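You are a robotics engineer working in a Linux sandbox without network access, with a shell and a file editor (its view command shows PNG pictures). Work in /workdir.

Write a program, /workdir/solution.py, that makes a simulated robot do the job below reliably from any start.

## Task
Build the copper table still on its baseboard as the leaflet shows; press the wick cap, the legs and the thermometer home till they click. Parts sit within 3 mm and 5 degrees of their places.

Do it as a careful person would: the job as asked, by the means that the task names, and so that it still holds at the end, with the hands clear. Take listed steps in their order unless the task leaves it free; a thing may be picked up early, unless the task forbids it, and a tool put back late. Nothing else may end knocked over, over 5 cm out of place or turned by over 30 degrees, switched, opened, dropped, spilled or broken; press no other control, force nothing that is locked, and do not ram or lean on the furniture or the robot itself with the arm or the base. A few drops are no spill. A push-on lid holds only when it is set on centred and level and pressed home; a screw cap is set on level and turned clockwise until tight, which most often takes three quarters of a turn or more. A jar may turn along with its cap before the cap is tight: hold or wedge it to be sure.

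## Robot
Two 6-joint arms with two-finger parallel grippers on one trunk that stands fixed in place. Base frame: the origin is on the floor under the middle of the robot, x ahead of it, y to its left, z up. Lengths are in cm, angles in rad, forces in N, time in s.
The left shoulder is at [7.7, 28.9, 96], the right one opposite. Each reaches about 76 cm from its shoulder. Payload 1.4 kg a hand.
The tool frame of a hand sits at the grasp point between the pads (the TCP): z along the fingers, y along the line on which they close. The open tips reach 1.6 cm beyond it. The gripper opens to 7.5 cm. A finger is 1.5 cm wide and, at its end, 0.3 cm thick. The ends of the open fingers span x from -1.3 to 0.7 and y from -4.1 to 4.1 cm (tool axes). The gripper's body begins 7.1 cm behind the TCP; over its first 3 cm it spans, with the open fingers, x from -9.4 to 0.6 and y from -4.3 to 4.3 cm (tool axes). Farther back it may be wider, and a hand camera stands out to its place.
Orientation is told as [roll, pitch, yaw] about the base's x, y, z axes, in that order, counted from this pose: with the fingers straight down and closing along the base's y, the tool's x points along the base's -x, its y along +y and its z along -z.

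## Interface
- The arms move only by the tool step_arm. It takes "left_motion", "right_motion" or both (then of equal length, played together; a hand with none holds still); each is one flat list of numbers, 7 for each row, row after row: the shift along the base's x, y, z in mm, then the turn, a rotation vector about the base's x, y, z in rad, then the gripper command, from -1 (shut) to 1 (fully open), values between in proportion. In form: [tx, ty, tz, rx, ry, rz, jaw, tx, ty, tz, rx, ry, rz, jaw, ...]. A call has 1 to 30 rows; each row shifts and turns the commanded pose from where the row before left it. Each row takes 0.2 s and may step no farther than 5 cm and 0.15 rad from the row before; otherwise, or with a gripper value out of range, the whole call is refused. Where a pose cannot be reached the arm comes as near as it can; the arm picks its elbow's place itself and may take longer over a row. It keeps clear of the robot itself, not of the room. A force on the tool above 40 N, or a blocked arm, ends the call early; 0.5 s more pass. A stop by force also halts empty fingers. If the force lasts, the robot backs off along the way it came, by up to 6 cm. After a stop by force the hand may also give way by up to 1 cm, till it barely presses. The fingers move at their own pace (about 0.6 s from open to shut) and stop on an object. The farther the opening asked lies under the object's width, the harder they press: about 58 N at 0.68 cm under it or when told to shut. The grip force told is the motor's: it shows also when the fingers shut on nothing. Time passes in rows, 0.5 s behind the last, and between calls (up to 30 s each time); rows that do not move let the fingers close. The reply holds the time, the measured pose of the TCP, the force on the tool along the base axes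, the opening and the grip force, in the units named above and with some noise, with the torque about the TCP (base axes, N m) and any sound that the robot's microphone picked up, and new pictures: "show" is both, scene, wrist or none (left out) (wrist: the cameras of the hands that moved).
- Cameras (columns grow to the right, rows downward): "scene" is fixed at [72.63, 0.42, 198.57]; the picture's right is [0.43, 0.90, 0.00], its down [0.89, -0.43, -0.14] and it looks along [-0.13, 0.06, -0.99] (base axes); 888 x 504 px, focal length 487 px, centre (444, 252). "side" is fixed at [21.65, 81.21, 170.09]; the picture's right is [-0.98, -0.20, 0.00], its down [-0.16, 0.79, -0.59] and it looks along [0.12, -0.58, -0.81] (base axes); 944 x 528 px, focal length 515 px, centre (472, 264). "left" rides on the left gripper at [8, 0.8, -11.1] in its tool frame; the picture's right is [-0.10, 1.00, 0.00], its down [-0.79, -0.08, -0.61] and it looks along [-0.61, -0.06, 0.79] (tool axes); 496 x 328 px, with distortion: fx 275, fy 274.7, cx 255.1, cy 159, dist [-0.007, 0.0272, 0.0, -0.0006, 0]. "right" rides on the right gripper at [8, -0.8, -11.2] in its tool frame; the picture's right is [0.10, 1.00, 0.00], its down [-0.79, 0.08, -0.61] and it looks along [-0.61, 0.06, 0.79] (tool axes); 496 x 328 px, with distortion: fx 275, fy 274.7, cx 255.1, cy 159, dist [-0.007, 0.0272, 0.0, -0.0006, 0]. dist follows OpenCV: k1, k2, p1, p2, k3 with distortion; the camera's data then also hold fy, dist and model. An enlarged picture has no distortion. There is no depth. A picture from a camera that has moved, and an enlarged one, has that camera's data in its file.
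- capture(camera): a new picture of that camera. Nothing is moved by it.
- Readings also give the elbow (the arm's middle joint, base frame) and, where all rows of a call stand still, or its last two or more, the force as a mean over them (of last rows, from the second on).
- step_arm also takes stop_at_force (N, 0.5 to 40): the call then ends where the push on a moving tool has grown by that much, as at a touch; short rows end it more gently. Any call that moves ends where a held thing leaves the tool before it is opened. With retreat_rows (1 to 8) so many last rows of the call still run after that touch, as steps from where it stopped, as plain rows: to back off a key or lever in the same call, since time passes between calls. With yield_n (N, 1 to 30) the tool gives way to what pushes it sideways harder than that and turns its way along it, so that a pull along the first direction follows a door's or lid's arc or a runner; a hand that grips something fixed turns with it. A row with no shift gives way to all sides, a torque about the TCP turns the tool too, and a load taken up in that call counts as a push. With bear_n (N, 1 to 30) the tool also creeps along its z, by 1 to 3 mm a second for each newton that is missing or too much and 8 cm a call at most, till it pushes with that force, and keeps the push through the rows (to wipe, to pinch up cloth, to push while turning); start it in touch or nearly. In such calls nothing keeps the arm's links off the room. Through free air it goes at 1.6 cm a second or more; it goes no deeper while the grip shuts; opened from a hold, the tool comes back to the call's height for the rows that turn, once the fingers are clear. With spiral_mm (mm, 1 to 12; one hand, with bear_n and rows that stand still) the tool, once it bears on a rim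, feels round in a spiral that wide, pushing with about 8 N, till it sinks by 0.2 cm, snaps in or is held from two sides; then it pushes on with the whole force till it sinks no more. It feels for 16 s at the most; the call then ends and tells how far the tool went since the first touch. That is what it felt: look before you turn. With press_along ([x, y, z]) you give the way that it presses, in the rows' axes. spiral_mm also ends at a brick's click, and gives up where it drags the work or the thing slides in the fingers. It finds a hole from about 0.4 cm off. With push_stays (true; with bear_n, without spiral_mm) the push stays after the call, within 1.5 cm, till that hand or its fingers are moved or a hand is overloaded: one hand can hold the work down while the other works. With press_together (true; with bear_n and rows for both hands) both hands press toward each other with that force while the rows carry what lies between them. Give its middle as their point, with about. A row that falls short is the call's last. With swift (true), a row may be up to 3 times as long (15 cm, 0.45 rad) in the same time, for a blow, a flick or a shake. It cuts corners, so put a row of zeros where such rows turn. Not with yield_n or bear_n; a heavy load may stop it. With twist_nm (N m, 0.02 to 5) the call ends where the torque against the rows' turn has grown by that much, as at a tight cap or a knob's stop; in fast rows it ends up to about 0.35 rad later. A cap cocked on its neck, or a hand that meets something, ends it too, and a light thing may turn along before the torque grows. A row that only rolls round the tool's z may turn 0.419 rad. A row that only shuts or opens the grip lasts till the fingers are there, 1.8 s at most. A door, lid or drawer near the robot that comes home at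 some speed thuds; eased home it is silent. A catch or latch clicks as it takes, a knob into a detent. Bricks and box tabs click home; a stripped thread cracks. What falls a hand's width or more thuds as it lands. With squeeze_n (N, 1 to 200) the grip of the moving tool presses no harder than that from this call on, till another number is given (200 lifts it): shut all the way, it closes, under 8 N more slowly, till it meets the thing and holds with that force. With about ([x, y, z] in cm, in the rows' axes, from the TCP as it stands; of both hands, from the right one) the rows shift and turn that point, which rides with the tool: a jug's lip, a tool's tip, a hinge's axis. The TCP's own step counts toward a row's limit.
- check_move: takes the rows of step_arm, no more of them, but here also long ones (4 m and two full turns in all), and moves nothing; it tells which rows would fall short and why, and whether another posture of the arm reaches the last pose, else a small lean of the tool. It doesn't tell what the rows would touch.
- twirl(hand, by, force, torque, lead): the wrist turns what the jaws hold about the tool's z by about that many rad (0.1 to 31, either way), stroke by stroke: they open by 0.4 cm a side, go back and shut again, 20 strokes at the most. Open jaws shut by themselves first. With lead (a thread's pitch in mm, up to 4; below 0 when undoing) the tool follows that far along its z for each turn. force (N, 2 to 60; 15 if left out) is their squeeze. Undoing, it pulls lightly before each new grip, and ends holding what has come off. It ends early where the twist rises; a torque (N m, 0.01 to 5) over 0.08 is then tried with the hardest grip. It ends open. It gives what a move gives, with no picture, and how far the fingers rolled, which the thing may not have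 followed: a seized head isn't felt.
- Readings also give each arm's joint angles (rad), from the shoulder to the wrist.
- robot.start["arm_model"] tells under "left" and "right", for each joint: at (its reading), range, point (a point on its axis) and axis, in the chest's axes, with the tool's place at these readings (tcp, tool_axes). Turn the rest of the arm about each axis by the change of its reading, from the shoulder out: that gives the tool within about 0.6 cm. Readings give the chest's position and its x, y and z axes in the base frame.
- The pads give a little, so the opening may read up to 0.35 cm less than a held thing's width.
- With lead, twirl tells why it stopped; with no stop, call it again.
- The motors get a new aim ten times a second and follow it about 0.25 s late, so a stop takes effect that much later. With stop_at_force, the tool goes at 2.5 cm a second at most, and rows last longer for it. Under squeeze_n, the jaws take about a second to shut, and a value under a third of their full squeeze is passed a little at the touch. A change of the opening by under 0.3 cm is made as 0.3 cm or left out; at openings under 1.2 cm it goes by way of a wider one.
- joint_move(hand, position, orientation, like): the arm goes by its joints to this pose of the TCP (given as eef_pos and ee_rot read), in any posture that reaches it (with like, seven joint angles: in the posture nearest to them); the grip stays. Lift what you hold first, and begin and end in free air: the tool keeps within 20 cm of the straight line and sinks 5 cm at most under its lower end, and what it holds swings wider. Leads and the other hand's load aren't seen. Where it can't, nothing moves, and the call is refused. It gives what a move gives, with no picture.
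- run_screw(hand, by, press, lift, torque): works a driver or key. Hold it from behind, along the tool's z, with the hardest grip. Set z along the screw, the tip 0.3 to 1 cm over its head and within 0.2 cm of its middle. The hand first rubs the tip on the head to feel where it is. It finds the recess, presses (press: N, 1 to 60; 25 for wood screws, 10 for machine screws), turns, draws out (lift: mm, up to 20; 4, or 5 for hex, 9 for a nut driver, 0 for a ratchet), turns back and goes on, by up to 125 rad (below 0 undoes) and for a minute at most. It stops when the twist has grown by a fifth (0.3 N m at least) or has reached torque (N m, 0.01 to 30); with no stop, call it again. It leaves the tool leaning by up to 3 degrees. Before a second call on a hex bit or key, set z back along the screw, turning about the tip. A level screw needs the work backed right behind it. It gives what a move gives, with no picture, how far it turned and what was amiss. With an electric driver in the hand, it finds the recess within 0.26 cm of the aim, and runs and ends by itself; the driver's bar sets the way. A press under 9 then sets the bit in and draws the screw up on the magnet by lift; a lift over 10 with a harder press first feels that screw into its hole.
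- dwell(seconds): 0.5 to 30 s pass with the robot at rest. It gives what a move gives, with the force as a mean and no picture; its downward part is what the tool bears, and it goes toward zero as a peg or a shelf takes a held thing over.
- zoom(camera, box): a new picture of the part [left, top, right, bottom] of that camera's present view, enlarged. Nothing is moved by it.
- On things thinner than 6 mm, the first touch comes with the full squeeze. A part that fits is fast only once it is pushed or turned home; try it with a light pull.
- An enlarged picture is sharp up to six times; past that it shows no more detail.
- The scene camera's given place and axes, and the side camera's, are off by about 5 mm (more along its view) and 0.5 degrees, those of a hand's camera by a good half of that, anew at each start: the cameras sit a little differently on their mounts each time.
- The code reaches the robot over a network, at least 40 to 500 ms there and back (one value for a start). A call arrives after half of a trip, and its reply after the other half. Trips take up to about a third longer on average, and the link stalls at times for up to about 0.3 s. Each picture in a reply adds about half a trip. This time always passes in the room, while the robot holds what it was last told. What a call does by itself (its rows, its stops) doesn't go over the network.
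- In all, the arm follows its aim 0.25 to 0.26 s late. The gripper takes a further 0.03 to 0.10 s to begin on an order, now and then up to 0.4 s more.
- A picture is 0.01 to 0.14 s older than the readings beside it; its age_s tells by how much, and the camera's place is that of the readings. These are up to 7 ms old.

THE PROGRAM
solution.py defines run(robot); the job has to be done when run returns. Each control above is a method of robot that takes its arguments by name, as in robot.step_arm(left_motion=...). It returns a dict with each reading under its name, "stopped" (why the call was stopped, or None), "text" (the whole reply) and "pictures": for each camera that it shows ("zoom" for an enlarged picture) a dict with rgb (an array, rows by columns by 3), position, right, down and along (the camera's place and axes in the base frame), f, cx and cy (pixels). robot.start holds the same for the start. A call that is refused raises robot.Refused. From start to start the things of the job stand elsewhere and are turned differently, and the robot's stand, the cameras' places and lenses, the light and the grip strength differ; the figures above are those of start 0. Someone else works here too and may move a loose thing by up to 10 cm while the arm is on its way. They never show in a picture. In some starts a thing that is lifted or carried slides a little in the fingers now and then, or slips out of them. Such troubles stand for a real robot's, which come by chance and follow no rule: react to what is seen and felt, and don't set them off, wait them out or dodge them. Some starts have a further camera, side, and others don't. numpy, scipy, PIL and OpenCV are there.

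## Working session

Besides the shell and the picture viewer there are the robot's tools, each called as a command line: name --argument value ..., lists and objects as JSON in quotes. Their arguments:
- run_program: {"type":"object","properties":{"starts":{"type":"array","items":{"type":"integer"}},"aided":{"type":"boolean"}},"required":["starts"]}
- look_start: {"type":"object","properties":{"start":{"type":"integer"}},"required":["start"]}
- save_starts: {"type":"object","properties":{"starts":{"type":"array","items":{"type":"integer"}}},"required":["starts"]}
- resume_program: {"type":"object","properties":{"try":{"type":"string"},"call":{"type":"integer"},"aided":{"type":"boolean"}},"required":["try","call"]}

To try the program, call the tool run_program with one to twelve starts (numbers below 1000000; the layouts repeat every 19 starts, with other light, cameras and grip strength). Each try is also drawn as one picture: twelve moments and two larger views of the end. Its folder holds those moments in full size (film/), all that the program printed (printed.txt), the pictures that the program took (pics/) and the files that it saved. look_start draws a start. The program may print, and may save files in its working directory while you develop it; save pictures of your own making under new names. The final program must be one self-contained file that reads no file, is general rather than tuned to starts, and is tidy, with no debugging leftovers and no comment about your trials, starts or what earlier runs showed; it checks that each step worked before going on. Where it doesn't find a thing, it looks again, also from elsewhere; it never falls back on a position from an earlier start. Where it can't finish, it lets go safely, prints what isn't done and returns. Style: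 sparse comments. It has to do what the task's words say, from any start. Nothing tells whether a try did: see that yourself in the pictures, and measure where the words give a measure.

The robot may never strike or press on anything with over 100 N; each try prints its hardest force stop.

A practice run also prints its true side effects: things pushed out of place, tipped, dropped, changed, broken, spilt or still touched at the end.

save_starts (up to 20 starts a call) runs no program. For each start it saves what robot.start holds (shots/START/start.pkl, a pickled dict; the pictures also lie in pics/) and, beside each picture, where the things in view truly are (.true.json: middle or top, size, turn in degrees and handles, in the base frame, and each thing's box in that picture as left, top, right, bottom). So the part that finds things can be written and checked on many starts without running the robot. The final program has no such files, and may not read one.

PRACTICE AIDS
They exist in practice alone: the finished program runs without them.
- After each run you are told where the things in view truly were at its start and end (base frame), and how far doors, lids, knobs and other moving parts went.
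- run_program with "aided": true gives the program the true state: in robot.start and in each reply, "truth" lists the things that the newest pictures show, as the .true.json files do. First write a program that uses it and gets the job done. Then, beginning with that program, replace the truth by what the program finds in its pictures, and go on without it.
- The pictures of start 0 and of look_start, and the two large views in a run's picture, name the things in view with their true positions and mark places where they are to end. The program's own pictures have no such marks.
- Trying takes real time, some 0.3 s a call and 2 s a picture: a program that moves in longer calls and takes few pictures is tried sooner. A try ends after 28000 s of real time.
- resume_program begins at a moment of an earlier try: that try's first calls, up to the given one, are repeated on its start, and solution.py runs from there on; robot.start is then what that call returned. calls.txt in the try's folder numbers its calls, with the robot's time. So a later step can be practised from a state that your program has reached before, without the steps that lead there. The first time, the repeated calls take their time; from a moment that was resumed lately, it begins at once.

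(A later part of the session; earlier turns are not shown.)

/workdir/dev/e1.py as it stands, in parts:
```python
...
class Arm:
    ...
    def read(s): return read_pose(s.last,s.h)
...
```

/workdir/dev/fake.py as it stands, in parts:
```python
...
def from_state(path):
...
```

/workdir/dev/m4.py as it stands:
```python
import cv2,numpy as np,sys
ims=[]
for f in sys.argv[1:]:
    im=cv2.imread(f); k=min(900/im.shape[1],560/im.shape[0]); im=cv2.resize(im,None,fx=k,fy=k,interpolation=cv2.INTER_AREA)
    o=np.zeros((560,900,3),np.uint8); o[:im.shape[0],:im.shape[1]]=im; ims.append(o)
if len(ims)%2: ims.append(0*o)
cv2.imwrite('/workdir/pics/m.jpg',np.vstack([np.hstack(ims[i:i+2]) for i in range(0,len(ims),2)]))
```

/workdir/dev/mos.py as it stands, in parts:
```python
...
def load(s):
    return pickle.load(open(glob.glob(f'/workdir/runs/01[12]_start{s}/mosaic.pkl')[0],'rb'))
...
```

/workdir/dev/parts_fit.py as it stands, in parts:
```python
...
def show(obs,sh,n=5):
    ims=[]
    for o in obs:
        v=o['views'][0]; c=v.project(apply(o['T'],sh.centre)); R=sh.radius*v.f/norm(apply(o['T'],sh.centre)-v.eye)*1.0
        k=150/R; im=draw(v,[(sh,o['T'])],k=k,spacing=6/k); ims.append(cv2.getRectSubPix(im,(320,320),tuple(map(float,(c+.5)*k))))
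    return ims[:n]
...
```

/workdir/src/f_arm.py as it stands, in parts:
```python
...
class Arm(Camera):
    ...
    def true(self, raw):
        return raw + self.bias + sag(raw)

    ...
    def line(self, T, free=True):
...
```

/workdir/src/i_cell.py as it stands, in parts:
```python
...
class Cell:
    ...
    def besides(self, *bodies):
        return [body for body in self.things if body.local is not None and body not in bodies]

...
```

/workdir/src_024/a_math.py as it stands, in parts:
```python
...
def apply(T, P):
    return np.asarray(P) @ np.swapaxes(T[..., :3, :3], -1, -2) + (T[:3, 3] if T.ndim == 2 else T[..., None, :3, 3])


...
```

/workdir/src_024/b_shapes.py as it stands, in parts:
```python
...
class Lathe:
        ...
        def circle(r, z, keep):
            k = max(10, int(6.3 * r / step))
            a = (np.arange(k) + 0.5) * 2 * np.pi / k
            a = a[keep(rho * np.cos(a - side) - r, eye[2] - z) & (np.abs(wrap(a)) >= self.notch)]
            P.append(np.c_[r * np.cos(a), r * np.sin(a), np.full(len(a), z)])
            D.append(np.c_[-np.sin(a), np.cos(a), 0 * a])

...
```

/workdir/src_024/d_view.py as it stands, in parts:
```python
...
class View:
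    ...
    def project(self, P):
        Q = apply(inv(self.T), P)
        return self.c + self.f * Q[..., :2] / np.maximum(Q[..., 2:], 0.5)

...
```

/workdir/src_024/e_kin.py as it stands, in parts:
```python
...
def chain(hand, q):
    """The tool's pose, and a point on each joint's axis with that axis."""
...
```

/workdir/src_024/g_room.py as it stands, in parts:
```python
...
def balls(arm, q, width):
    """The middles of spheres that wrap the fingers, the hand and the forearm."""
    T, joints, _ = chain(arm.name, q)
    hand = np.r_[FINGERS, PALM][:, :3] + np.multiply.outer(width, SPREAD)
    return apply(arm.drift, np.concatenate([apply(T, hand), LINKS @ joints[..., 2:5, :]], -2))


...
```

View /workdir/runs/025_start49/film.png

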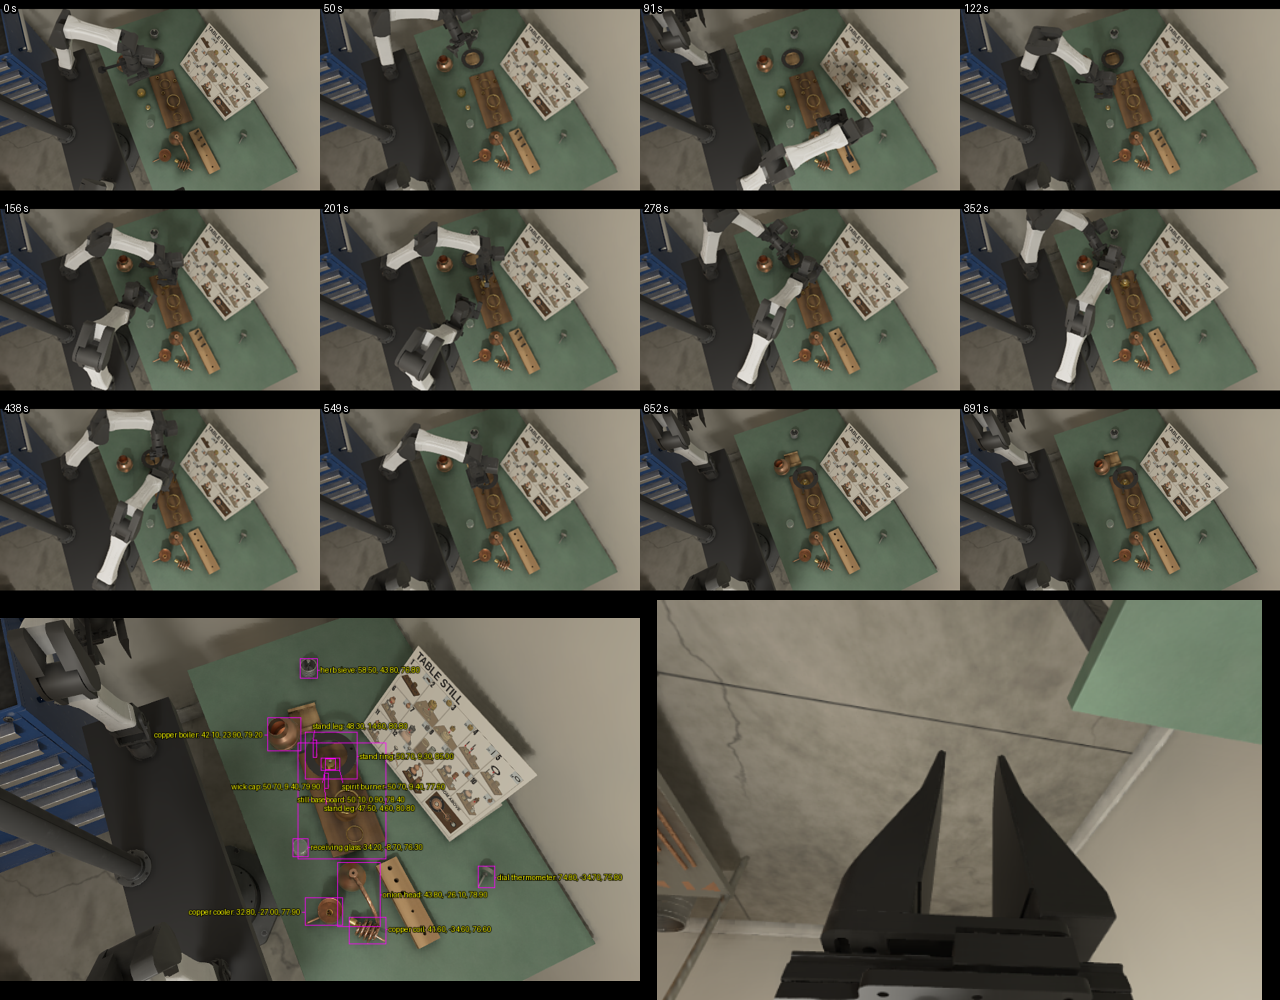

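```bash
cd /workdir && c(){ grep -v "trim\|glance" | cut -c1-150 | sed 's/  */ /g'; }; echo == 42; grep "find therm" runs/025_start42/log.txt | head -3 | c; grep -A9 -m1 "STEP thermometer 0" runs/025_start42/log.txt | c;  grep -A4 -m1 "STEP thermometer 1" runs/025_start42/log.txt | c; echo == 46; grep -A22 -m1 "STEP cooler 0" runs/025_start46/log.txt | c; echo == 45; grep -B9 -A5 -m1 "MISHAP" runs/025_start45/log.txt | c
```

```text
== 42
[12 8s] find thermometer scene sure 0.44 [ 23.93 -13.82 76.21 -0.2 ]
[858 1438s] find thermometer scene sure 0.4 [ 24.3 -13.87 76.21 -0.2 ]
[875 1475s] find thermometer scene sure 0.39 [ 24.3 -13.91 76.21 -0.2 ]
[839 1411s] STEP thermometer 0 real 2604 cpu 472 mem 296
[839 1411s] choose thermometer inf
[839 1411s] detour thermometer 4.42 [30.67 44.5 75.8 ]
[842 1426s] seek#598 spot thermometer score 0.08 n 202 strain 1.8 [-4.9 -3. 0.3 1.8 -2.1 -0.3]
[842 1426s] !! take the thermometer is not where it was
[842 1426s] MISHAP the thermometer is not where it was
[842 1426s] recovered [(5.05, None), (3.59, None)]
[848 1438s] seek#599 register baseboard score 0.62 n 1647 strain 0.2 [ 0.7 -0. -1.3 -0.1 -0. -0. ]
[858 1438s] find thermometer scene sure 0.4 [ 24.3 -13.87 76.21 -0.2 ]
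[858 1438s] STEP thermometer 1 real 2659 cpu 497 mem 297
[858 1438s] choose thermometer inf
[858 1438s] detour thermometer 4.92 [29.5 3.33 75.8 ]
[860 1470s] seek#600 spot thermometer score 0.11 n 218 strain 4.1 [-5.8 -6.9 0.4 -0.1 -3.3 0.9]
[860 1470s] !! take the thermometer is not where it was
== 46
[478 832s] STEP cooler 0 real 1484 cpu 274 mem 310
[478 832s] choose cooler 0.55 right lean 8 z 5.0
[480 838s] seek#306 spot cooler score 0.58 n 278 strain 0.8 [ 2.5 -0.2 0.4 0.2 -0.3 -0. ]
[483 842s] seek#307 spot cooler score 0.51 n 307 strain 1.0 [ 1.3 0.2 -0.5 0.2 -0.1 -0.1]
[487 847s] respun -0
[487 847s] seek#308 gauge cooler score 0.49 n 290 strain 0.0 [ 0.2 -0.1 -0.1 0. 0.2 -0. ]
[487 847s] took cooler w 5.74 local [-1.8 -0. -1.3 -0.1 0.3 -0.1]
[491 858s] respun -0
[491 858s] seek#309 gauge cooler score 0.18 n 200 strain 11.8 [-7.9 4.4 3.9 8.1 16.8 -1.6]
[491 858s] !! carry the cooler is not seen in the fingers
[491 858s] !! seat the cooler is not seen in the fingers
[491 858s] MISHAP the cooler is not seen in the fingers
[492 862s] recovered [(5.08, None), (5.7, 'cooler')]
[497 872s] STEP cooler 1 real 1546 cpu 278 mem 310
[501 885s] respun -0
[501 885s] seek#310 gauge cooler score 0.17 n 202 strain 13.2 [-7.8 4.3 5.9 8.3 17.6 -1.5]
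[501 885s] !! carry the cooler is not seen in the fingers
[501 885s] !! seat the cooler is not seen in the fingers
[501 885s] MISHAP the cooler is not seen in the fingers
[501 885s] recovered [(5.08, None), (5.7, 'cooler')]
== 45
[110 340s] detour thermometer 5.37 [ 39. -34. 75.8]
[110 340s] choose burner 0.24 left lean 16 z 2.0
[112 353s] seek#16 spot burner score 0.68 n 263 strain 7.4 [ 2.1 1.5 -3.1 0.5 0.1 0. ]
[115 357s] seek#17 spot burner score 0.68 n 302 strain 0.3 [ 0.4 -0.3 -0.1 0.1 0.2 0. ]
[120 365s] seek#18 gauge burner score 0.12 n 283 strain 13.0 [-2.9 -0.3 -6.4 -0.2 -2.2 -0. ]
[120 365s] !! take the burner is not seen in the fingers
[120 365s] MISHAP the burner is not seen in the fingers
[121 366s] step | stopped in row 1 (left hand): the held thing left the tool; the commanded pose is now the measured one / stopped in row 1 (left h
[121 366s] recovered [(0.0, 'burner'), (7.5, None)]
[125 370s] STEP burner 2 real 780 cpu 234 mem 318
[125 370s] MISHAP there is no place to set the burner down
```

```bash
cd /workdir && python3 dev/m4.py runs/025_start42/fits/598.jpg runs/025_start46/fits/309.jpg runs/025_start45/fits/018.jpg runs/025_start49/fits/191.jpg; c(){ grep -v "trim\|glance" | cut -c1-150 | sed 's/  */ /g'; }; grep -A12 -m1 "no place to set" runs/025_start45/log.txt | c;  grep -A44 -m1 "STEP glass 0" runs/025_start45/log.txt | grep -v glance| cut -c1-130 | sed 's/  */ /g'
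```

```text
[125 370s] MISHAP there is no place to set the burner down
[125 370s] recovered [(0.0, None), (7.5, None)]
[129 370s] seek#19 register baseboard score 0.76 n 854 strain 0.1 [ 0.1 -0. -0.3 -0.1 -0. -0. ]
[139 370s] find burner scene sure 0.65 [38.5 26.51 75.78 1. ]
[139 370s] STEP burner 3 real 801 cpu 240 mem 322
[139 370s] detour head inf None
[139 370s] detour head inf None
[139 370s] detour thermometer 5.33 [ 36. -31. 75.8]
[139 370s] detour thermometer 5.37 [ 39. -34. 75.8]
[139 370s] choose burner 0.27 left lean 16 z 2.0
[141 397s] seek#20 spot burner score 0.71 n 259 strain 7.4 [ 2.2 -0.7 -3.2 0.3 -0.1 0. ]
[144 399s] seek#21 spot burner score 0.67 n 302 strain 0.2 [0.3 0. 0. 0. 0.2 0. ]
[578 1071s] STEP glass 0 real 1863 cpu 420 mem 322
[578 1071s] choose glass 1.57 left lean 56 z 3.4
[580 1079s] seek#330 spot glass score 0.25 n 521 strain 10.8 [ 10.1 -10.3 1.8 0.1 0.3 0. ]
[584 1083s] seek#331 spot glass score 0.27 n 708 strain 6.3 [ 0.9 -1.3 2.4 -0.1 0.7 0. ]
[585 1085s] trim [ 2.5 -1.9 5.8 -0.6 -1.1 0.2]
[586 1088s] trim [-1. 0.2 3.7 -0.2 -0.7 0.2]
[587 1091s] trim [ 0.3 -0.7 5.1 -0.3 -0.8 0.2]
[588 1096s] trim [ 2.3 -1.6 3.8 -0.2 -0.8 0.3]
[589 1098s] trim [-3.6 2.2 -5.4 0.9 0.7 0.3]
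[589 1098s] !! take the left hand does not get to the glass
[589 1098s] MISHAP the left hand does not get to the glass
[590 1100s] recovered [(5.22, None), (2.56, None)]
[595 1106s] seek#332 register baseboard score 0.69 n 1190 strain 0.6 [ 0.3 0.1 0.9 0.1 -0.2 -0. ]
[605 1106s] find glass scene sure 0.47 [62.31 -9.32 76.29 1. ]
[605 1106s] STEP glass 1 real 1957 cpu 469 mem 324
[605 1106s] choose glass 1.52 left lean 56 z 3.4
[607 1148s] seek#333 spot glass score 0.27 n 517 strain 10.1 [ 8.2 -10.4 1.5 0.7 0.2 0.1]
[610 1153s] trim [ 1.3 -0.8 -2.4 0.2 0.4 0.1]
[611 1153s] seek#334 spot glass score 0.26 n 708 strain 5.0 [ 0.9 -0.2 2.3 -0.5 0.2 0. ]
[612 1157s] trim [-0.8 0. -4.5 0.8 0.4 0.1]
[613 1161s] trim [-2. 0.8 -3.3 0.6 0.5 0.3]
[614 1162s] trim [-1.5 0.7 -1.1 0.5 0.2 0.4]
[616 1168s] step | stopped in row 4 (left hand): the held thing left the tool; the commanded pose is now the measured one / sto
[616 1168s] !! take the left arm was stopped: stopped in row 4 (left hand): the held thing left the tool; the commanded pose is 
[616 1168s] MISHAP the left arm was stopped: stopped in row 4 (left hand): the held thing left the tool; the commanded pose is now
[617 1169s] recovered [(0.0, None), (2.56, None)]
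[624 1178s] seek#335 register baseboard score 0.69 n 1180 strain 0.0 [-0. 0. -0.1 0. -0. 0. ]
[634 1178s] find glass scene sure 0.34 [65.86 -4.94 75.9 -0.01]
[634 1178s] STEP glass 2 real 2078 cpu 517 mem 324
[634 1178s] choose glass inf
[634 1178s] detour glass inf None
[634 1178s] MISHAP neither hand can bring the glass to its place
[634 1178s] recovered [(0.0, None), (2.56, None)]
[637 1178s] STEP glass 3 real 2101 cpu 519 mem 324
[637 1178s] choose glass inf
[637 1178s] detour glass inf None
[637 1178s] MISHAP neither hand can bring the glass to its place
[637 1178s] recovered [(0.0, None), (2.56, None)]
[640 1178s] STEP glass 4 real 2106 cpu 520 mem 324
[640 1178s] choose glass inf
[640 1178s] detour glass inf None
```

View /workdir/pics/m.jpg

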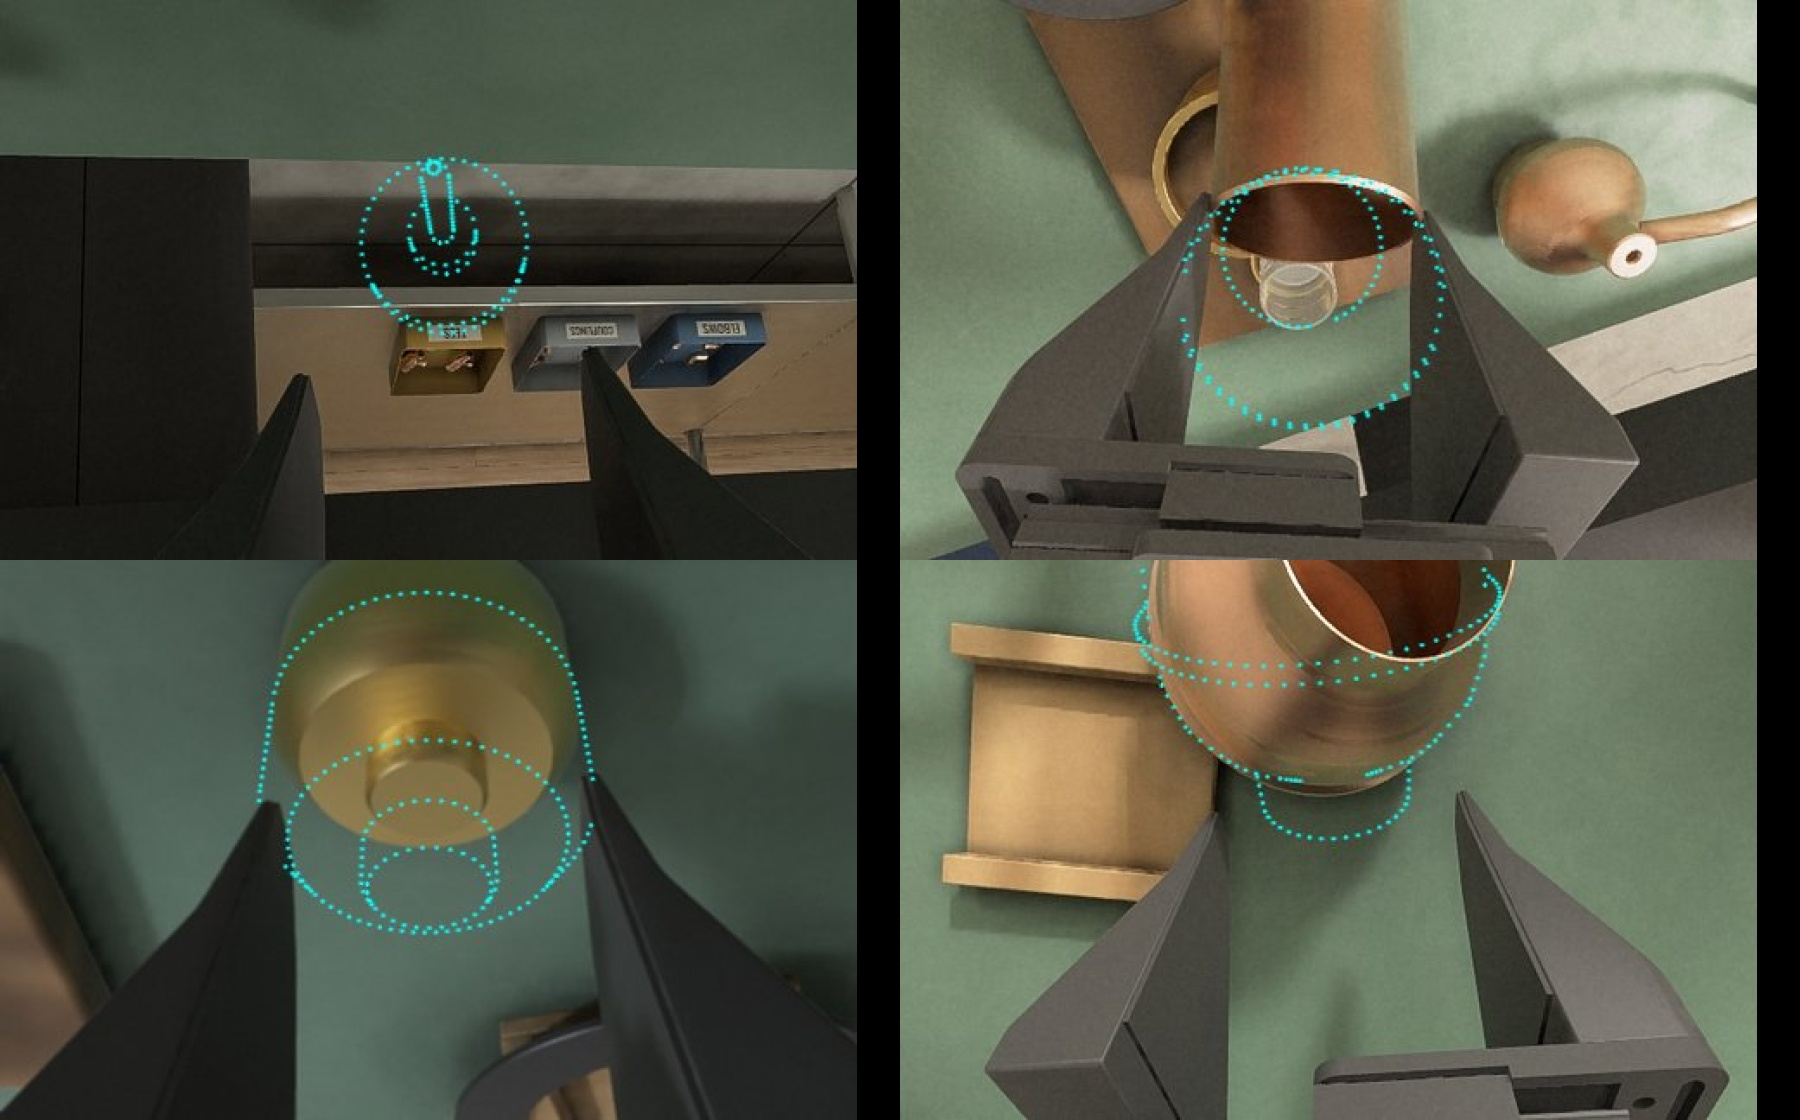

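```bash
cd /workdir && c(){ grep -v "trim\|glance" | cut -c1-150 | sed 's/  */ /g'; }; echo == 52; grep -B14 -A8 -m1 "MISHAP" runs/025_start52/log.txt | grep -v register| c; echo ...;  grep -B9 -A6 "MISHAP the therm" runs/025_start52/log.txt | grep -v register| c; grep "SEATED\|STEP" runs/025_start52/log.txt | tail -14 | c; grep glance runs/025_start52/log.txt | tail -4 | grep -o "^[^ ]*\|[*]*\(cool\|coil\|head\) ...." | tr '\n' ' '
```

```text
== 52
[516 1102s] STEP glass 0 real 1875 cpu 285 mem 346
[516 1102s] choose glass 0.27 right lean 8 z 3.4
[518 1112s] seek#338 spot glass score 0.38 n 581 strain 2.9 [ 3.7 0.2 -1.1 0.6 -0.4 -0. ]
[521 1119s] seek#339 spot glass score 0.32 n 715 strain 0.3 [ 0.6 0.5 0. 0.1 -0.1 -0. ]
[527 1131s] seek#340 gauge glass score 0.32 n 615 strain 0.4 [-0.5 0.3 0.1 0.4 -0.3 0. ]
[527 1131s] took glass w 3.67 local [-1.8 0.6 -1.2 0.1 -1. 0.1]
[529 1137s] seek#341 gauge glass score 0.18 n 561 strain 9.5 [-9.3 6.7 -0.6 -0.6 -3.7 0.2]
[529 1137s] !! carry the glass is not seen in the fingers
[529 1137s] !! seat the glass is not seen in the fingers
[529 1137s] MISHAP the glass is not seen in the fingers
[529 1137s] recovered [(2.55, None), (3.67, 'glass')]
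[533 1144s] STEP glass 1 real 1927 cpu 288 mem 346
[536 1156s] seek#342 gauge glass score 0.34 n 482 strain 0.3 [ 0.5 0.2 0.3 -0.1 -0.2 -0.1]
[536 1156s] carried glass w 3.67 lean 7
[537 1163s] post left
...
[1080 2272s] stroke 24 True dev [ 0.4 1. 1.8 0.9 -0.8 0.1]
[1081 2275s] step | stopped in row 12 (right hand): the arm was blocked; the commanded pose is now the measured one / stopped in row 12 (right hand
[1081 2275s] !! stroke the right arm was stopped: stopped in row 12 (right hand): the arm was blocked; the commanded pose is now the measured one
[1083 2275s] seek#821 gauge thermometer score 0.08 n 152 strain 0.5 [-0.3 0.6 -0.1 0.2 -0.3 -0.1]
[1083 2275s] !! measure the thermometer is not seen in the fingers
[1083 2275s] !! press the thermometer is not seen in the fingers
[1083 2275s] !! seat the thermometer is not seen in the fingers
[1083 2275s] MISHAP the thermometer is not seen in the fingers
[1085 2281s] recovered [(2.55, None), (3.43, 'thermometer')]
[1090 2294s] STEP thermometer 1 real 4042 cpu 616 mem 346
[1092 2305s] seek#822 gauge thermometer score 0.40 n 166 strain 0.8 [ 2.3 -0.3 1.5 1. -1.1 0.1]
[1092 2305s] carried thermometer w 3.43 lean 70
[1093 2313s] post left
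[422 916s] STEP sieve 0 real 1568 cpu 245 mem 346
[513 1102s] SEATED [ 0.4 0.5 0.1 0.2 -0.6 -0.2]
[516 1102s] STEP glass 0 real 1875 cpu 285 mem 346
[533 1144s] STEP glass 1 real 1927 cpu 288 mem 346
[564 1218s] SEATED [ 1.6 0.6 0.7 0.7 -0.6 0.2]
[567 1218s] STEP cooler 0 real 2049 cpu 303 mem 346
[615 1332s] SEATED [-0.2 -0. -0.5 0.1 0.2 -0.3]
[618 1332s] STEP coil 0 real 2214 cpu 334 mem 346
[857 1818s] SEATED [-2.2 -1.3 0.4 -0.7 1. -0.2]
[860 1818s] STEP head 0 real 3085 cpu 474 mem 346
[1011 2130s] SEATED [ 0.8 0.5 -0.1 -0.3 -0. -0.3]
[1014 2130s] STEP thermometer 0 real 3660 cpu 580 mem 346
[1090 2294s] STEP thermometer 1 real 4042 cpu 616 mem 346
[1137 2405s] SEATED [-0.6 -0.5 0.7 -1.1 1.2 0. ]
[860 head 0.73 cool 0.73 coil 0.54 [1014 head 0.64 cool 0.74 coil 0.53 [1090 head 0.53 cool 0.62 coil 0.51 [1140 head 0.48 cool 0.62 coil 0.53 
```

```bash
cd /workdir && c(){ grep -v "glance" | cut -c1-150 | sed 's/  */ /g'; }; echo == 55; grep -B10 -A16 -m1 "MISHAP" runs/025_start55/log.txt | grep -v register| c; grep -B8 -A6 "MISHAP.*blocked" runs/025_start55/log.txt | grep -v register| c
```

```text
== 55
[530 1072s] seek#330 seat cooler score 0.55 n 790 strain 0.4 [ 0.4 0.5 -0.4 -0. 0.8 0.5]
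[532 1091s] SEATED [-0.9 -0.1 -0.3 -0.1 -0. 0.4]
[547 1091s] find thermometer scene sure 0.55 [ 60.38 -16.32 74.99 0.32]
[547 1091s] STEP coil 0 real 1768 cpu 294 mem 281
[547 1091s] choose coil 1.77 left lean 52 z 9.0
[549 1130s] seek#332 spot coil score 0.62 n 422 strain 4.2 [-0.9 -2.9 2.9 -1. 3.1 -0.4]
[552 1136s] step | stopped in row 3 (left hand): the force on the tool passed its limit at 40 N (the readings are from after the stop); the command
[552 1136s] !! take the left arm was stopped: stopped in row 3 (left hand): the force on the tool passed its limit at 40 N (the readings are from af
[552 1136s] MISHAP the left arm was stopped: stopped in row 3 (left hand): the force on the tool passed its limit at 40 N (the readings are from after
[553 1138s] recovered [(3.24, None), (7.16, None)]
[568 1146s] find coil scene sure 0.65 [69.38 6.34 76.64 -0. ]
[568 1146s] STEP coil 1 real 1844 cpu 320 mem 281
[568 1146s] choose coil 5.00 left lean 36 z 9.4
[568 1146s] detour coil 4.57 [ 40.4 -32.16 76.65]
[571 1189s] seek#334 spot coil score 0.58 n 347 strain 8.0 [ 6.2 -0.2 3.7 -4.7 11.3 0.1]
[571 1189s] !! take a pose is out of the left arm's reach
[571 1189s] MISHAP a pose is out of the left arm's reach
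[571 1189s] recovered [(3.24, None), (7.16, None)]
[575 1198s] STEP coil 2 real 1879 cpu 325 mem 281
[575 1198s] choose coil 4.39 left lean 36 z 9.0
[575 1198s] detour coil 4.1 [ 40.4 -32.16 76.65]
[577 1210s] seek#335 spot coil score 0.56 n 364 strain 4.4 [-6.6 0.2 -2.5 0.3 -0.5 0.1]
[761 1588s] choose thermometer 0.72 left lean 76 z 5.0
[763 1595s] seek#470 spot thermometer score 0.45 n 202 strain 0.6 [-2.6 -1.4 -0.6 0.6 0.8 0.3]
[764 1598s] step | / the left forearm leant on something, up to 9 N
[765 1600s] step | / the left forearm leant on something, up to 15 N
[766 1600s] seek#471 spot thermometer score 0.46 n 197 strain 3.6 [-1.6 0.9 -2.1 0.5 0.4 0.4]
[767 1602s] step | / the left forearm leant on something, up to 23 N
[768 1604s] step | stopped in row 3 (left hand): the arm was blocked (forearm on something outside); the commanded pose is now the measured one / t
[768 1604s] !! take the left arm was stopped: stopped in row 3 (left hand): the arm was blocked (forearm on something outside); the commanded pose i
[768 1604s] MISHAP the left arm was stopped: stopped in row 3 (left hand): the arm was blocked (forearm on something outside); the commanded pose is n
[769 1606s] recovered [(5.04, None), (2.58, None)]
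[774 1613s] STEP thermometer 1 real 2508 cpu 429 mem 281
[774 1613s] choose thermometer 0.82 left lean 92 z 5.0
[776 1624s] seek#472 spot thermometer score 0.52 n 203 strain 1.0 [ 3.5 -1.7 0.8 -0.3 -0.9 -0.5]
[777 1627s] trim [ 2.1 -2.3 1. 0.4 0.1 0.4]
```

```bash
cd /workdir && cat > dev/show.sh <<'E'
#!/bin/bash
# show.sh RUN PART [n] : condensed log of a step
awk "/STEP $2 ${3:-}/{f=1} f{print} /SEATED/{if(f)exit}" runs/$1/log.txt | grep -v "trim\|seek\|glance" | sed 's/  */ /g; s/\[ /[/g; s/ \]/]/g' | cut -d']' -f2- | sed 's/ F .*//; s/ measure //; s/real.*//' | cut -c1-90 | tr '\n' ';' | cut -c1-${4:-3000}; echo
E
chmod +x dev/show.sh; dev/show.sh 025_start52 coil; dev/show.sh 025_start52 head;  dev/show.sh 025_start52 thermometer; awk '/STEP coil 0/{f=1} f{print}' runs/025_start52/log.txt | sed -n '1,22p' | cut -c1-120 | sed 's/  */ /g'
```

```text
 STEP coil 0 ; choose coil 1.91 right lean 84 z 9.1; took coil w 1.77 local [-1.2 0.8 1.3 0.1 -0.5 -0.2]; carried coil w 1.77 lean 83; post left;[-2.7 0.6 83.7 -0.6 1.3 -0.];[-0.8 1.9 81.2 -0.4 -0.1 0.];[0.6 -0.4 80. 0.1 -0.4 0.1]; lower True 2.0;[0.6 -1.5 56.4 0.1 -0.5 -0.];[1.2 -0.1 52.9 0.5 -0.2 0.1];[-1. 0.2 50.2 0.2 0.3 0.4];[-1. 0.1 52.3 0.2 -0. 0.4]; lower True 2.63;[-0.4 -0.7 15.9 -0. 0.5 0.4];[0.2 -0.6 18.3 0.5 -0.3 0.4]; lower True 1.83;[0.1 -1.3 3.4 -0.2 -0.1 0.6]; enter True; bear 3 dev [-0.7 -0.9 -2.5 -0.3 0.4 -0.1]; bear 0 dev [0.2 0.1 2.7 0.2 -0.4 -0.];[-0.9 -2.7 3. -0.5 0.4 0.4]; pressed False;[1.6 0.4 89. 1. -1.2 0.3]; lower True 0.31;[0.6 -1.6 76.2 -1. 1.6 -0.4];[0.8 1.3 85.1 0.3 -1.1 0.];[-0.8 -1.6 74.2 -0.2 0.1 -0.5];[-1.5 1.1 75.8 -0.1 0.2 -0.2];[2.1 -1.2 78.4 0.1 -0.1 -0.2];[1.9 0.4 80.2 0.4 -0.4 0.2]; lower True 2.02;[-0.8 0.3 56.8 0.2 0. 0.6];[-0.4 -1.1 53.3 0. 0.2 0.2];[0.1 -1.5 53. 0. 0.1 0.1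];[-0.5 -0.3 50.7 -0.1 0.4 0.1]; lower True 2.47;[1.5 1.2 23.5 0.1 -0.2 -0.1];[-0.4 0.2 19. 0.4 -0.1 0.]; lower True 1.9;[-1. -1.6 3.2 -0.2 0.4 0.1]; enter True; bear 3 dev [-1.3 -1. -1.9 -0.4 0.5 0.]; bear 0 dev [0.3 0.2 3.8 0.3 -0.5 0.];[-1.8 -2.2 3.8 -0.3 0.2 0.]; pressed False; post left;[0.8 2.7 89.2 1.2 -1.3 0.5];[-1. -0.6 75.9 -0.2 1. -0.3];[-0. 0.7 77.8 -0.3 0.6 -0.1]; lower True 1.78;[1.2 -0.3 60. 0. -0.9 -0.2];[-0.6 -1.1 54.3 -0.1 -0.4 -0.3];[0.7 -0.1 51.5 -0.2 -0.3 -0.5]; lower False 2.55; enter False;[3.9 4.2 93.6 0.4 -1. -0.1];[0.1 2.1 78.2 -0.3 0.5 -0.1];[2.1 1. 86.3 0.3 -1.1 -0.7];[-2.6 -2.1 71.3 -0.5 -0.1 -0.2];[-0.3 -1.4 73.3 -0.5 -0. -0.4];[0.5 2.3 83.3 -0.2 0.2 -0.1];[0.9 0.9 75.2 -0.1 0.5 -0.2]; lower True 1.52;[-1.8 -0. 56.4 0.2 -0.6 0.2];[-0.4 -0.1 53.2 0.2 -0.6 0.3]; lower True 2.72;[-0.1 0.3 22.6 0.6 -0.3 0.5]; lower True 2.26;[-0.1 -0.7 2. 0.2 -0.4 0.9]; enter True; bear 3 dev [-0.9 -1.1 -1.6 -0.2 -0.1 -0.1]; bear 0 dev [0.2 -0.2 1.5 0.2 -0.3 -0.1];[0.1 -1.5 1.1 0.2 -0.8 0.8]; pressed True; SEATED [-2.2 -1.3 0.4 -0.7 1. -0.2];

 STEP head 0 ; choose head 0.61 right lean 32 z 8.7; took head w 2.21 local [-0.3 0.5 -0.3 -0.4 0.2 -0.6]; carried head w 2.21 lean 32; post left;[4. -2.5 47.5 -0.3 0.2 0.2];[-0.1 0.5 39.2 0.4 0.4 -0.3]; lower True 1.72;[-1.6 -0.8 17.9 -0.3 0.8 0.2];[-0.2 -0.4 15.4 -0.4 0.6 0.1]; lower False 1.54;[1. -0.1 12.9 0.5 0.3 -0.1]; bear 3 dev [-0.1 -0.1 -0.2 -0.2 0.2 0.];[1.1 -0.1 13. 0.4 0.5 -0.1]; bear 3 dev [-0.1 -0. -0.2 -0. 0. 0.]; enter False;[2. -1. 46.5 0.1 0.5 -0.];[-0.6 1.3 41.8 0.2 -0.5 -0.3];[0.1 1.7 37.1 0. -0.6 -0.1];[-0.1 1.5 36.9 0. -0.5 -0.2];[-0.6 -0.4 33.6 -0.4 -0.5 -0.1]; lower True 1.16;[0.4 -1.8 18. -0.5 -0.4 -0.2];[-0.2 -0.2 18.4 0.2 0.2 0.]; lower False 1.84;[1.1 0.9 13. 0.4 0.2 -0.6]; bear 3 dev [-0.5 -0.2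 -0.4 -0. 0.1 -0.];[0.7 0.9 12.9 0.5 0.7 -0.8]; bear 3 dev [0.3 0. 0.5 0. -0.1 -0.1]; enter False; post left;[1.1 3.4 43.4 0.6 0.2 -0.8];[-0.4 -0.1 39.9 -0.7 0.3 -0.1]; lower True 1.79;[1. -2.7 19.7 -0.6 -0.7 -0.6];[0.3 -0.3 18.3 -0.1 -0.3 -0.1]; lower True 1.83;[-0.3 0.1 0.6 -0. -0.6 -0.1]; enter True; bear 3 dev [-0.3 -0.3 -0.8 -0.1 0.1 0.]; bear 0 dev [-0.1 0.9 0.6 0.3 0. 0.1];[-0.2 0.5 0.5 -0.2 -0.9 -0.2]; pressed True; SEATED [0.8 0.5 -0.1 -0.3 -0. -0.3];

 STEP thermometer 0 ; choose thermometer 1.02 right lean 68 z 5.0; step | / the right forearm leant on something, up to 7 N; step | / the right forearm leant on something, up to 15 N; step | / the right forearm leant on something, up to 13 N; step | / the right forearm leant on something, up to 12 N; step | / the right forearm leant on something, up to 15 N; step | / the right forearm leant on something, up to 14 N; step | / the right forearm leant on something, up to 15 N; step | / the right forearm leant on something, up to 16 N; step | / the right forearm leant on something, up to 16 N; step | / the right forearm leant on something, up to 7 N; took thermometer w 3.43 local [3. 0.2 0.4 -0.6 -1.3 0.6]; carried thermometer w 3.43 lean 66; post left;[-3.5 -7. 51.4 -1. 0.6 -0.];[1.8 1.1 39.8 -0.6 -0.1 0.1];[-1.3 -1.5 47.5 0.7 -0. -0.1];[1.9 4.6 37.2 0.3 0.4 0.3];[1.6 2.3 37.1 -0.4 0.3 0.2];[-1.9 2.3 41.5 -0.1 -0.4 -0.1];[-0.2 -1.2 37. -0.1 -0.1 0.]; lower False 3.7;[2.4 1.2 36.1 0.6 -0.8 0.]; bear 3 dev [0.2 0.2 -0.8 0. -0.1 0.];[-3.1 -11.5 32.5 -0.9 -0.6 0.1]; enter True; bear 3 dev [3.9 2.5 16.6 2.3 -2.3 -0.4]; stroke 14 True dev [2.4 1.3 7.5 1.4 -1.5 -0.2]; stroke 19 True dev [1.8 1. 3.6 1.2 -1.2 -0.2]; stroke 24 True dev [0.4 1. 1.8 0.9 -0.8 0.1]; step | stopped in row 12 (right hand): the arm was blocked; the commanded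 pose is now the; !! stroke the right arm was stopped: stopped in row 12 (right hand): the arm was blocked;; !!the thermometer is not seen in the fingers; !! press the thermometer is not seen in the fingers; !! seat the thermometer is not seen in the fingers; MISHAP the thermometer is not seen in the fingers; recovered [(2.55, None), (3.43, 'thermometer')]; STEP thermometer 1 ; carried thermometer w 3.43 lean 70; post left;[10.6 -1.2 49.3 0.5 -1.5 0.2];[0.3 2.3 47.8 0.4 -0.1 -0.1];[0.2 -1. 37. -1. -0.4 -0.6];[-0.3 -1.7 42.2 -0.6 -0.7 -0.3];[-0.5 1. 41. 0.3 -0.5 -0.1];[0.1 -0.7 38.5 -0.3 -0.2 0.1]; lower False 3.85;[0.3 0.2 24. 0.3 -1.2 -0.]; enter True; bear 3 dev [1.1 -1.1 11.1 0.4 -1.3 -0.3]; stroke 14 True dev [-0.6 -1.2 -3. -0.6 0.1 -0.]; stroke 19 True dev [-0.5 -0.9 -2.2 -0.5 -0.1 0.1]; step | / heard: snap; stroke 24 True dev [-1.3 1.2 -13.9 -1.1 1.1 0.6]; bear 0 dev [0.2 0.1 0.1 0.1 -0.1 -0.]; pressed True; SEATED [-0.6 -0.5 0.7 -1.1 1.2 0.];

[618 1332s] STEP coil 0 real 2214 cpu 334 mem 346
[618 1332s] choose coil 1.91 right lean 84 z 9.1
[620 1340s] seek#409 spot coil score 0.57 n 240 strain 0.8 [ 1.2 -0.1 -1.1 -5.7 -2.1 -0.1]
[623 1345s] seek#410 spot coil score 0.55 n 314 strain 1.8 [ 1.2 -0.2 -1.6 -0.5 0. -0.2]
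[624 1348s] trim [-1.5 1.3 -1.6 0.4 0.2 0.1]
[625 1350s] trim [ 1.6 -1. -1.4 -0.2 -0.5 0. ]
[626 1352s] trim [-1.4 0.2 1.9 0.1 0.4 0. ]
[629 1356s] seek#411 gauge coil score 0.54 n 334 strain 0.8 [-0.1 0.9 0.5 0.1 -0.1 0.3]
[629 1356s] took coil w 1.77 local [-1.2 0.8 1.3 0.1 -0.5 -0.2]
[632 1365s] seek#412 gauge coil score 0.60 n 285 strain 0.2 [ 0.6 0. -0.3 0. 0.2 -0.4]
[632 1365s] carried coil w 1.77 lean 83
[633 1373s] post left
[634 1373s] seek#413 register cooler score 0.24 n 12 strain 0.1 [ 0.2 -0.1 0.6 0. 0. -0. ]
[635 1373s] seek#414 register cooler score 0.63 n 297 strain 2.1 [-0.8 0.8 -0.9 -0. 0.4 -0. ]
[635 1373s] seek#415 gauge coil score 0.59 n 279 strain 0.0 [ 0.1 -0.1 -0. 0. 0.1 -0. ]
[636 1373s] seek#416 register cooler score 0.68 n 1338 strain 0.1 [-0. 0.1 -0.5 -0.1 -0. 0. ]
[637 1373s] seek#417 register cooler score 0.67 n 517 strain 0.0 [ 0.1 0. -0.1 0. 0. -0. ]
[637 1373s] seek#418 measure coil score 0.59 n 639 strain 0.6 [-1.2 -0.4 -0.5 -0.3 0.3 0.1]
[637 1373s] measure [-2.7 0.6 83.7 -0.6 1.3 -0. ]
[638 1385s] trim [ 0.1 0.2 0.6 -0.1 -0.2 -0.7]
[639 1388s] trim [-0.7 1.6 0.2 -0.2 0. -0.1]
[640 1388s] seek#419 register cooler score 0.28 n 16 strain 0.2 [-0.6 0.2 -0.5 -0. -0. 0. ]
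```

```bash
cd /workdir && grep -h "leant" runs/02[45]_*/log.txt | sed 's/.*| *\/* *//' | sed 's/up to.*//' | sort | uniq -c; grep -c leant runs/02[45]_*/log.txt | tr '\n' ' '; cat > /tmp/a1.py <<'E'
__name__='x'; exec(open('/workdir/dev/fake.py').read())
def near(run,state,hand,idx):
    J=from_state('runs/%s/state%d.pkl'%(run,state)); arm=[a for a in J.arms if a.name==hand][0]
    rec=[r for r in pickle.load(open('/workdir/runs/%s/rec.pkl'%run,'rb')) if r['tag']=='send']
    calls=[l for l in open('/workdir/runs/%s/calls.txt'%run) if 'step_arm' in l]
    # map sends to call numbers
    n=0; out={}
    for r in rec:
        k=(len(r['aims'])+29)//30; n+=k
        if n<=len(calls): out[int(calls[n-1].split()[0].strip(':.'))]=r
    for c in idx:
        r=out[c]; q=arm.true(r.get('raw1',r['aims'][-1])); P=balls(arm,q,4.0); T,j,_=chain(hand,q)
        print(c,r['who'],'q',q,'elbow',j[2],'wrist',j[3],'tcp',T[:3,3])
        for nm,a,b in (('fingers',0,len(FINGERS)),('palm',len(FINGERS),len(RADII)-9),('links',len(RADII)-9,len(RADII))):
            best=sorted((float(np.min(cKDTree(apply(x.T,x.shape.cloud)).query(P[a:b])[0]-RADII[a:b])),x.kind,int(np.argmin(cKDTree(apply(x.T,x.shape.cloud)).query(P[a:b])[0]-RADII[a:b]))) for x in J.besides())[:2]
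            print('    ',nm,[(round(d,1),k,i) for d,k,i in best],'table %.1f'%(P[a:b,2]-RADII[a:b]-TABLE).min())
near('025_start52',1014,'right',[1018,1019,1021]); near('025_start55',761,'left',[764,765,767]); near('025_start55',547,'left',[551,552])
E
head -3 runs/025_start52/calls.txt | cut -c1-200; grep leant runs/025_start52/log.txt | head -3 | cut -c1-80; python3 /tmp/a1.py
```

```text
      1 stopped in row 3 (left hand): the arm was blocked (forearm on something outside); the commanded pose is now the measured one / the left forearm leant on something, 
      3 the left forearm leant on something, 
     10 the right forearm leant on something, 
runs/024_start38/log.txt:0 runs/024_start39/log.txt:0 runs/024_start41/log.txt:0 runs/024_start44/log.txt:0 runs/024_start50/log.txt:0 runs/024_start51/log.txt:0 runs/025_start42/log.txt:0 runs/025_start45/log.txt:0 runs/025_start46/log.txt:0 runs/025_start48/log.txt:0 runs/025_start49/log.txt:0 runs/025_start52/log.txt:10 runs/025_start54/log.txt:0 runs/025_start55/log.txt:4 1 3.9 s step_arm
2 8.8 s step_arm
3 9.4 s capture
[1015 2141s]    step |  / the right forearm leant on something, up to 7 N
[1018 2145s]    step |  / the right forearm leant on something, up to 15 N
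[1019 2146s]    step |  / the right forearm leant on something, up to 13 N
1018 line/reach q [ 0.72  0.67  2.01  0.81 -0.12 -0.27] elbow [ 19.75 -17.86 116.73] wrist [32.05 -6.98 97.59] tcp [ 25.2 -17.2  76.6]
     fingers [(0.1, 'thermometer', 7), (2.0, 'baseboard', 124)] table 0.6
     palm [(1.0, 'baseboard', 0), (1.5, 'cooler', 0)] table 5.8
     links [(0.9, 'cooler', 8), (1.2, 'coil', 8)] table 11.3
1019 line/reach q [ 0.72  0.69  2.    0.82 -0.12 -0.27] elbow [ 20.08 -17.6  116.39] wrist [32.23 -6.89 97.05] tcp [ 25.   -17.48  76.37]
     fingers [(-0.0, 'thermometer', 27), (1.9, 'baseboard', 124)] table 0.4
     palm [(1.2, 'baseboard', 0), (1.8, 'cooler', 0)] table 5.3
     links [(0.8, 'cooler', 8), (1.1, 'coil', 8)] table 10.8
1021 line/reach q [ 0.72  0.69  1.99  0.83 -0.12 -0.26] elbow [ 20.2  -17.54 116.28] wrist [32.33 -6.9  96.89] tcp [ 24.92 -17.59  76.32]
     fingers [(0.0, 'thermometer', 27), (1.8, 'baseboard', 124)] table 0.4
     palm [(1.2, 'baseboard', 0), (1.9, 'cooler', 0)] table 5.2
     links [(0.7, 'cooler', 8), (1.0, 'head', 6)] table 10.7Traceback (most recent call last):
  File "/tmp/a1.py", line 17, in <module>
    near('025_start52',1014,'right',[1018,1019,1021]); near('025_start55',761,'left',[764,765,767]); near('025_start55',547,'left',[551,552])
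                                                       ~~~~^^^^^^^^^^^^^^^^^^^^^^^^^^^^^^^^^^^^^^^^
  File "/tmp/a1.py", line 3, in near
    J=from_state('runs/%s/state%d.pkl'%(run,state)); arm=[a for a in J.arms if a.name==hand][0]
  File "<string>", line 23, in from_state
FileNotFoundError: [Errno 2] No such file or directory: '/workdir/runs/025_start55/state761.pkl'
```

```bash
cd /workdir && ls runs/025_start55/state*; sed -i "s/near('025_start52',1014,'right',\[1018,1019,1021\]); near('025_start55',761,'left',\[764,765,767\])/near('025_start55',SS,'left',[764,765,767])/" /tmp/a1.py; S=$(ls runs/025_start55/state*.pkl | sed 's/.*state//; s/.pkl//' | sort -n | awk '$1<=761' | tail -1); sed -i "s/SS/$S/" /tmp/a1.py; python3 /tmp/a1.py; python3 - <<'E'
import pickle,numpy as np
s=pickle.load(open('/workdir/shots/3/start.pkl','rb'))
print(s['arm_model']['left'] if 0 else '')
E
```

```text
runs/025_start55/state12.pkl
runs/025_start55/state145.pkl
runs/025_start55/state200.pkl
runs/025_start55/state246.pkl
runs/025_start55/state291.pkl
runs/025_start55/state343.pkl
runs/025_start55/state391.pkl
runs/025_start55/state445.pkl
runs/025_start55/state48.pkl
runs/025_start55/state489.pkl
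runs/025_start55/state547.pkl
runs/025_start55/state568.pkl
runs/025_start55/state575.pkl
runs/025_start55/state651.pkl
runs/025_start55/state739.pkl
runs/025_start55/state774.pkl
runs/025_start55/state92.pkl
764 line/reach q [-0.61  1.    1.22  1.14 -0.04 -0.07] elbow [ 25.83  16.23 110.37] wrist [ 44.92   2.97 100.54] tcp [36.81  7.46 77.97]
     fingers [(2.7, 'baseboard', 125), (3.1, 'cooler', 125)] table 2.8
     palm [(1.6, 'cooler', 15), (2.0, 'coil', 15)] table 9.4
     links [(2.6, 'cooler', 8), (3.3, 'head', 7)] table 14.7
765 line/reach q [-0.61  1.    1.22  1.11 -0.03 -0.08] elbow [ 25.92  16.17 110.21] wrist [ 44.93   2.97 100.19] tcp [37.13  7.28 77.47]
     fingers [(2.4, 'baseboard', 125), (2.9, 'cooler', 125)] table 2.3
     palm [(1.5, 'cooler', 15), (1.7, 'coil', 15)] table 9.1
     links [(2.3, 'cooler', 8), (3.2, 'head', 7)] table 14.3
767 line/reach q [-0.61  1.02  1.21  1.12 -0.04 -0.08] elbow [ 26.09  16.05 109.88] wrist [45.06  2.87 99.76] tcp [37.07  7.25 77.13]
     fingers [(2.4, 'baseboard', 125), (2.9, 'cooler', 125)] table 2.0
     palm [(1.4, 'cooler', 15), (1.6, 'coil', 15)] table 8.7
     links [(2.1, 'cooler', 8), (2.9, 'coil', 8)] table 13.9
551 line/reach q [-0.1   1.57  0.31  0.67 -0.52 -1.99] elbow [34.25 27.12 96.13] wrist [59.29 24.57 94.44] tcp [70.57 11.61 79.  ]
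     fingers [(0.5, 'coil', 1), (2.5, 'leaflet', 0)] table 3.4
     palm [(3.9, 'ring', 11), (4.4, 'leg', 11)] table 4.8
     links [(2.9, 'sieve', 5), (3.0, 'boiler', 5)] table 10.3
552 line/reach q [-0.11  1.6   0.34  0.7  -0.51 -2.  ] elbow [34.22 26.93 95.22] wrist [59.09 24.23 91.97] tcp [68.98 11.51 75.34]
     fingers [(0.5, 'coil', 26), (1.9, 'leaflet', 0)] table 0.4
     palm [(2.7, 'baseboard', 2), (3.2, 'ring', 13)] table 1.8
     links [(1.5, 'ring', 8), (1.8, 'sieve', 5)] table 7.4
```

```bash
cd /workdir && cat > dev/armview.py <<'E'
__name__='x'; exec(open('/workdir/dev/fake.py').read()); os.chdir('/workdir')
from PIL import Image
def sends(run):
    rec=[r for r in pickle.load(open('/workdir/runs/%s/rec.pkl'%run,'rb')) if r['tag']=='send']
    calls=[l for l in open('/workdir/runs/%s/calls.txt'%run) if 'step_arm' in l]; n=0; out={}
    for r in rec:
        n+=(len(r['aims'])+29)//30
        if n<=len(calls): out[int(calls[n-1].split()[0])]=r
    return out
def picture(path):
    d=json.load(open(path[:-4]+'.json')); d['rgb']=np.array(Image.open(path).convert('RGB')); return d
def over(view,arm,q,k=1):
    img=cv2.resize(view.rgb,None,fx=k,fy=k,interpolation=cv2.INTER_CUBIC); img=np.uint8(255*(img/255.)**0.6)
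    P=balls(arm,q,4.0)[len(FINGERS):]; R=RADII[len(FINGERS):]; m=np.zeros(img.shape[:2],np.uint8)
    for p,r in zip(P,R):
        z=apply(inv(view.T),p)[2]
        if z>r: cv2.circle(m,tuple((view.project(p)*k).astype(int)),int(k*r*view.f/z),1,-1)
    cv2.drawContours(img,cv2.findContours(m,cv2.RETR_LIST,cv2.CHAIN_APPROX_NONE)[0],-1,(0,255,255),1)
    J=apply(arm.drift,chain(arm.name,q)[1]); uv=(view.project(J)*k).astype(int)
    for a,b in zip(uv,uv[1:]): cv2.line(img,tuple(a),tuple(b),(255,0,0),1); cv2.circle(img,tuple(b),3,(255,0,0),-1)
    return img
E
ls runs/025_start55/pics | sed -n '1,6p'; cat runs/025_start55/pics/$(ls runs/025_start55/pics | grep json | sed -n 30p) | cut -c1-500; ls shots | tr '\n' ' '; ls shots/3 shots/3/pics
```

```text
000_left.json
000_left.png
000_right.json
000_right.png
000_scene.json
000_scene.png
{"position": [16.07, 4.88, 184.63], "right": [-0.372, -0.9282, 0.0], "down": [-0.9023, 0.3616, -0.2349], "along": [0.218, -0.0874, -0.972], "f": 1059.0, "cx": 607.8, "cy": 339.8, "age_s": 0.106}
0 1 10 11 12 13 14 15 16 17 18 2 3 4 5 6 7 8 9 shots/3:
pics
start.pkl

shots/3/pics:
000_left.json
000_left.png
000_left.true.json
000_right.json
000_right.png
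000_right.true.json
000_scene.json
000_scene.png
000_scene.true.json
000_side.json
000_side.png
000_side.true.json
```

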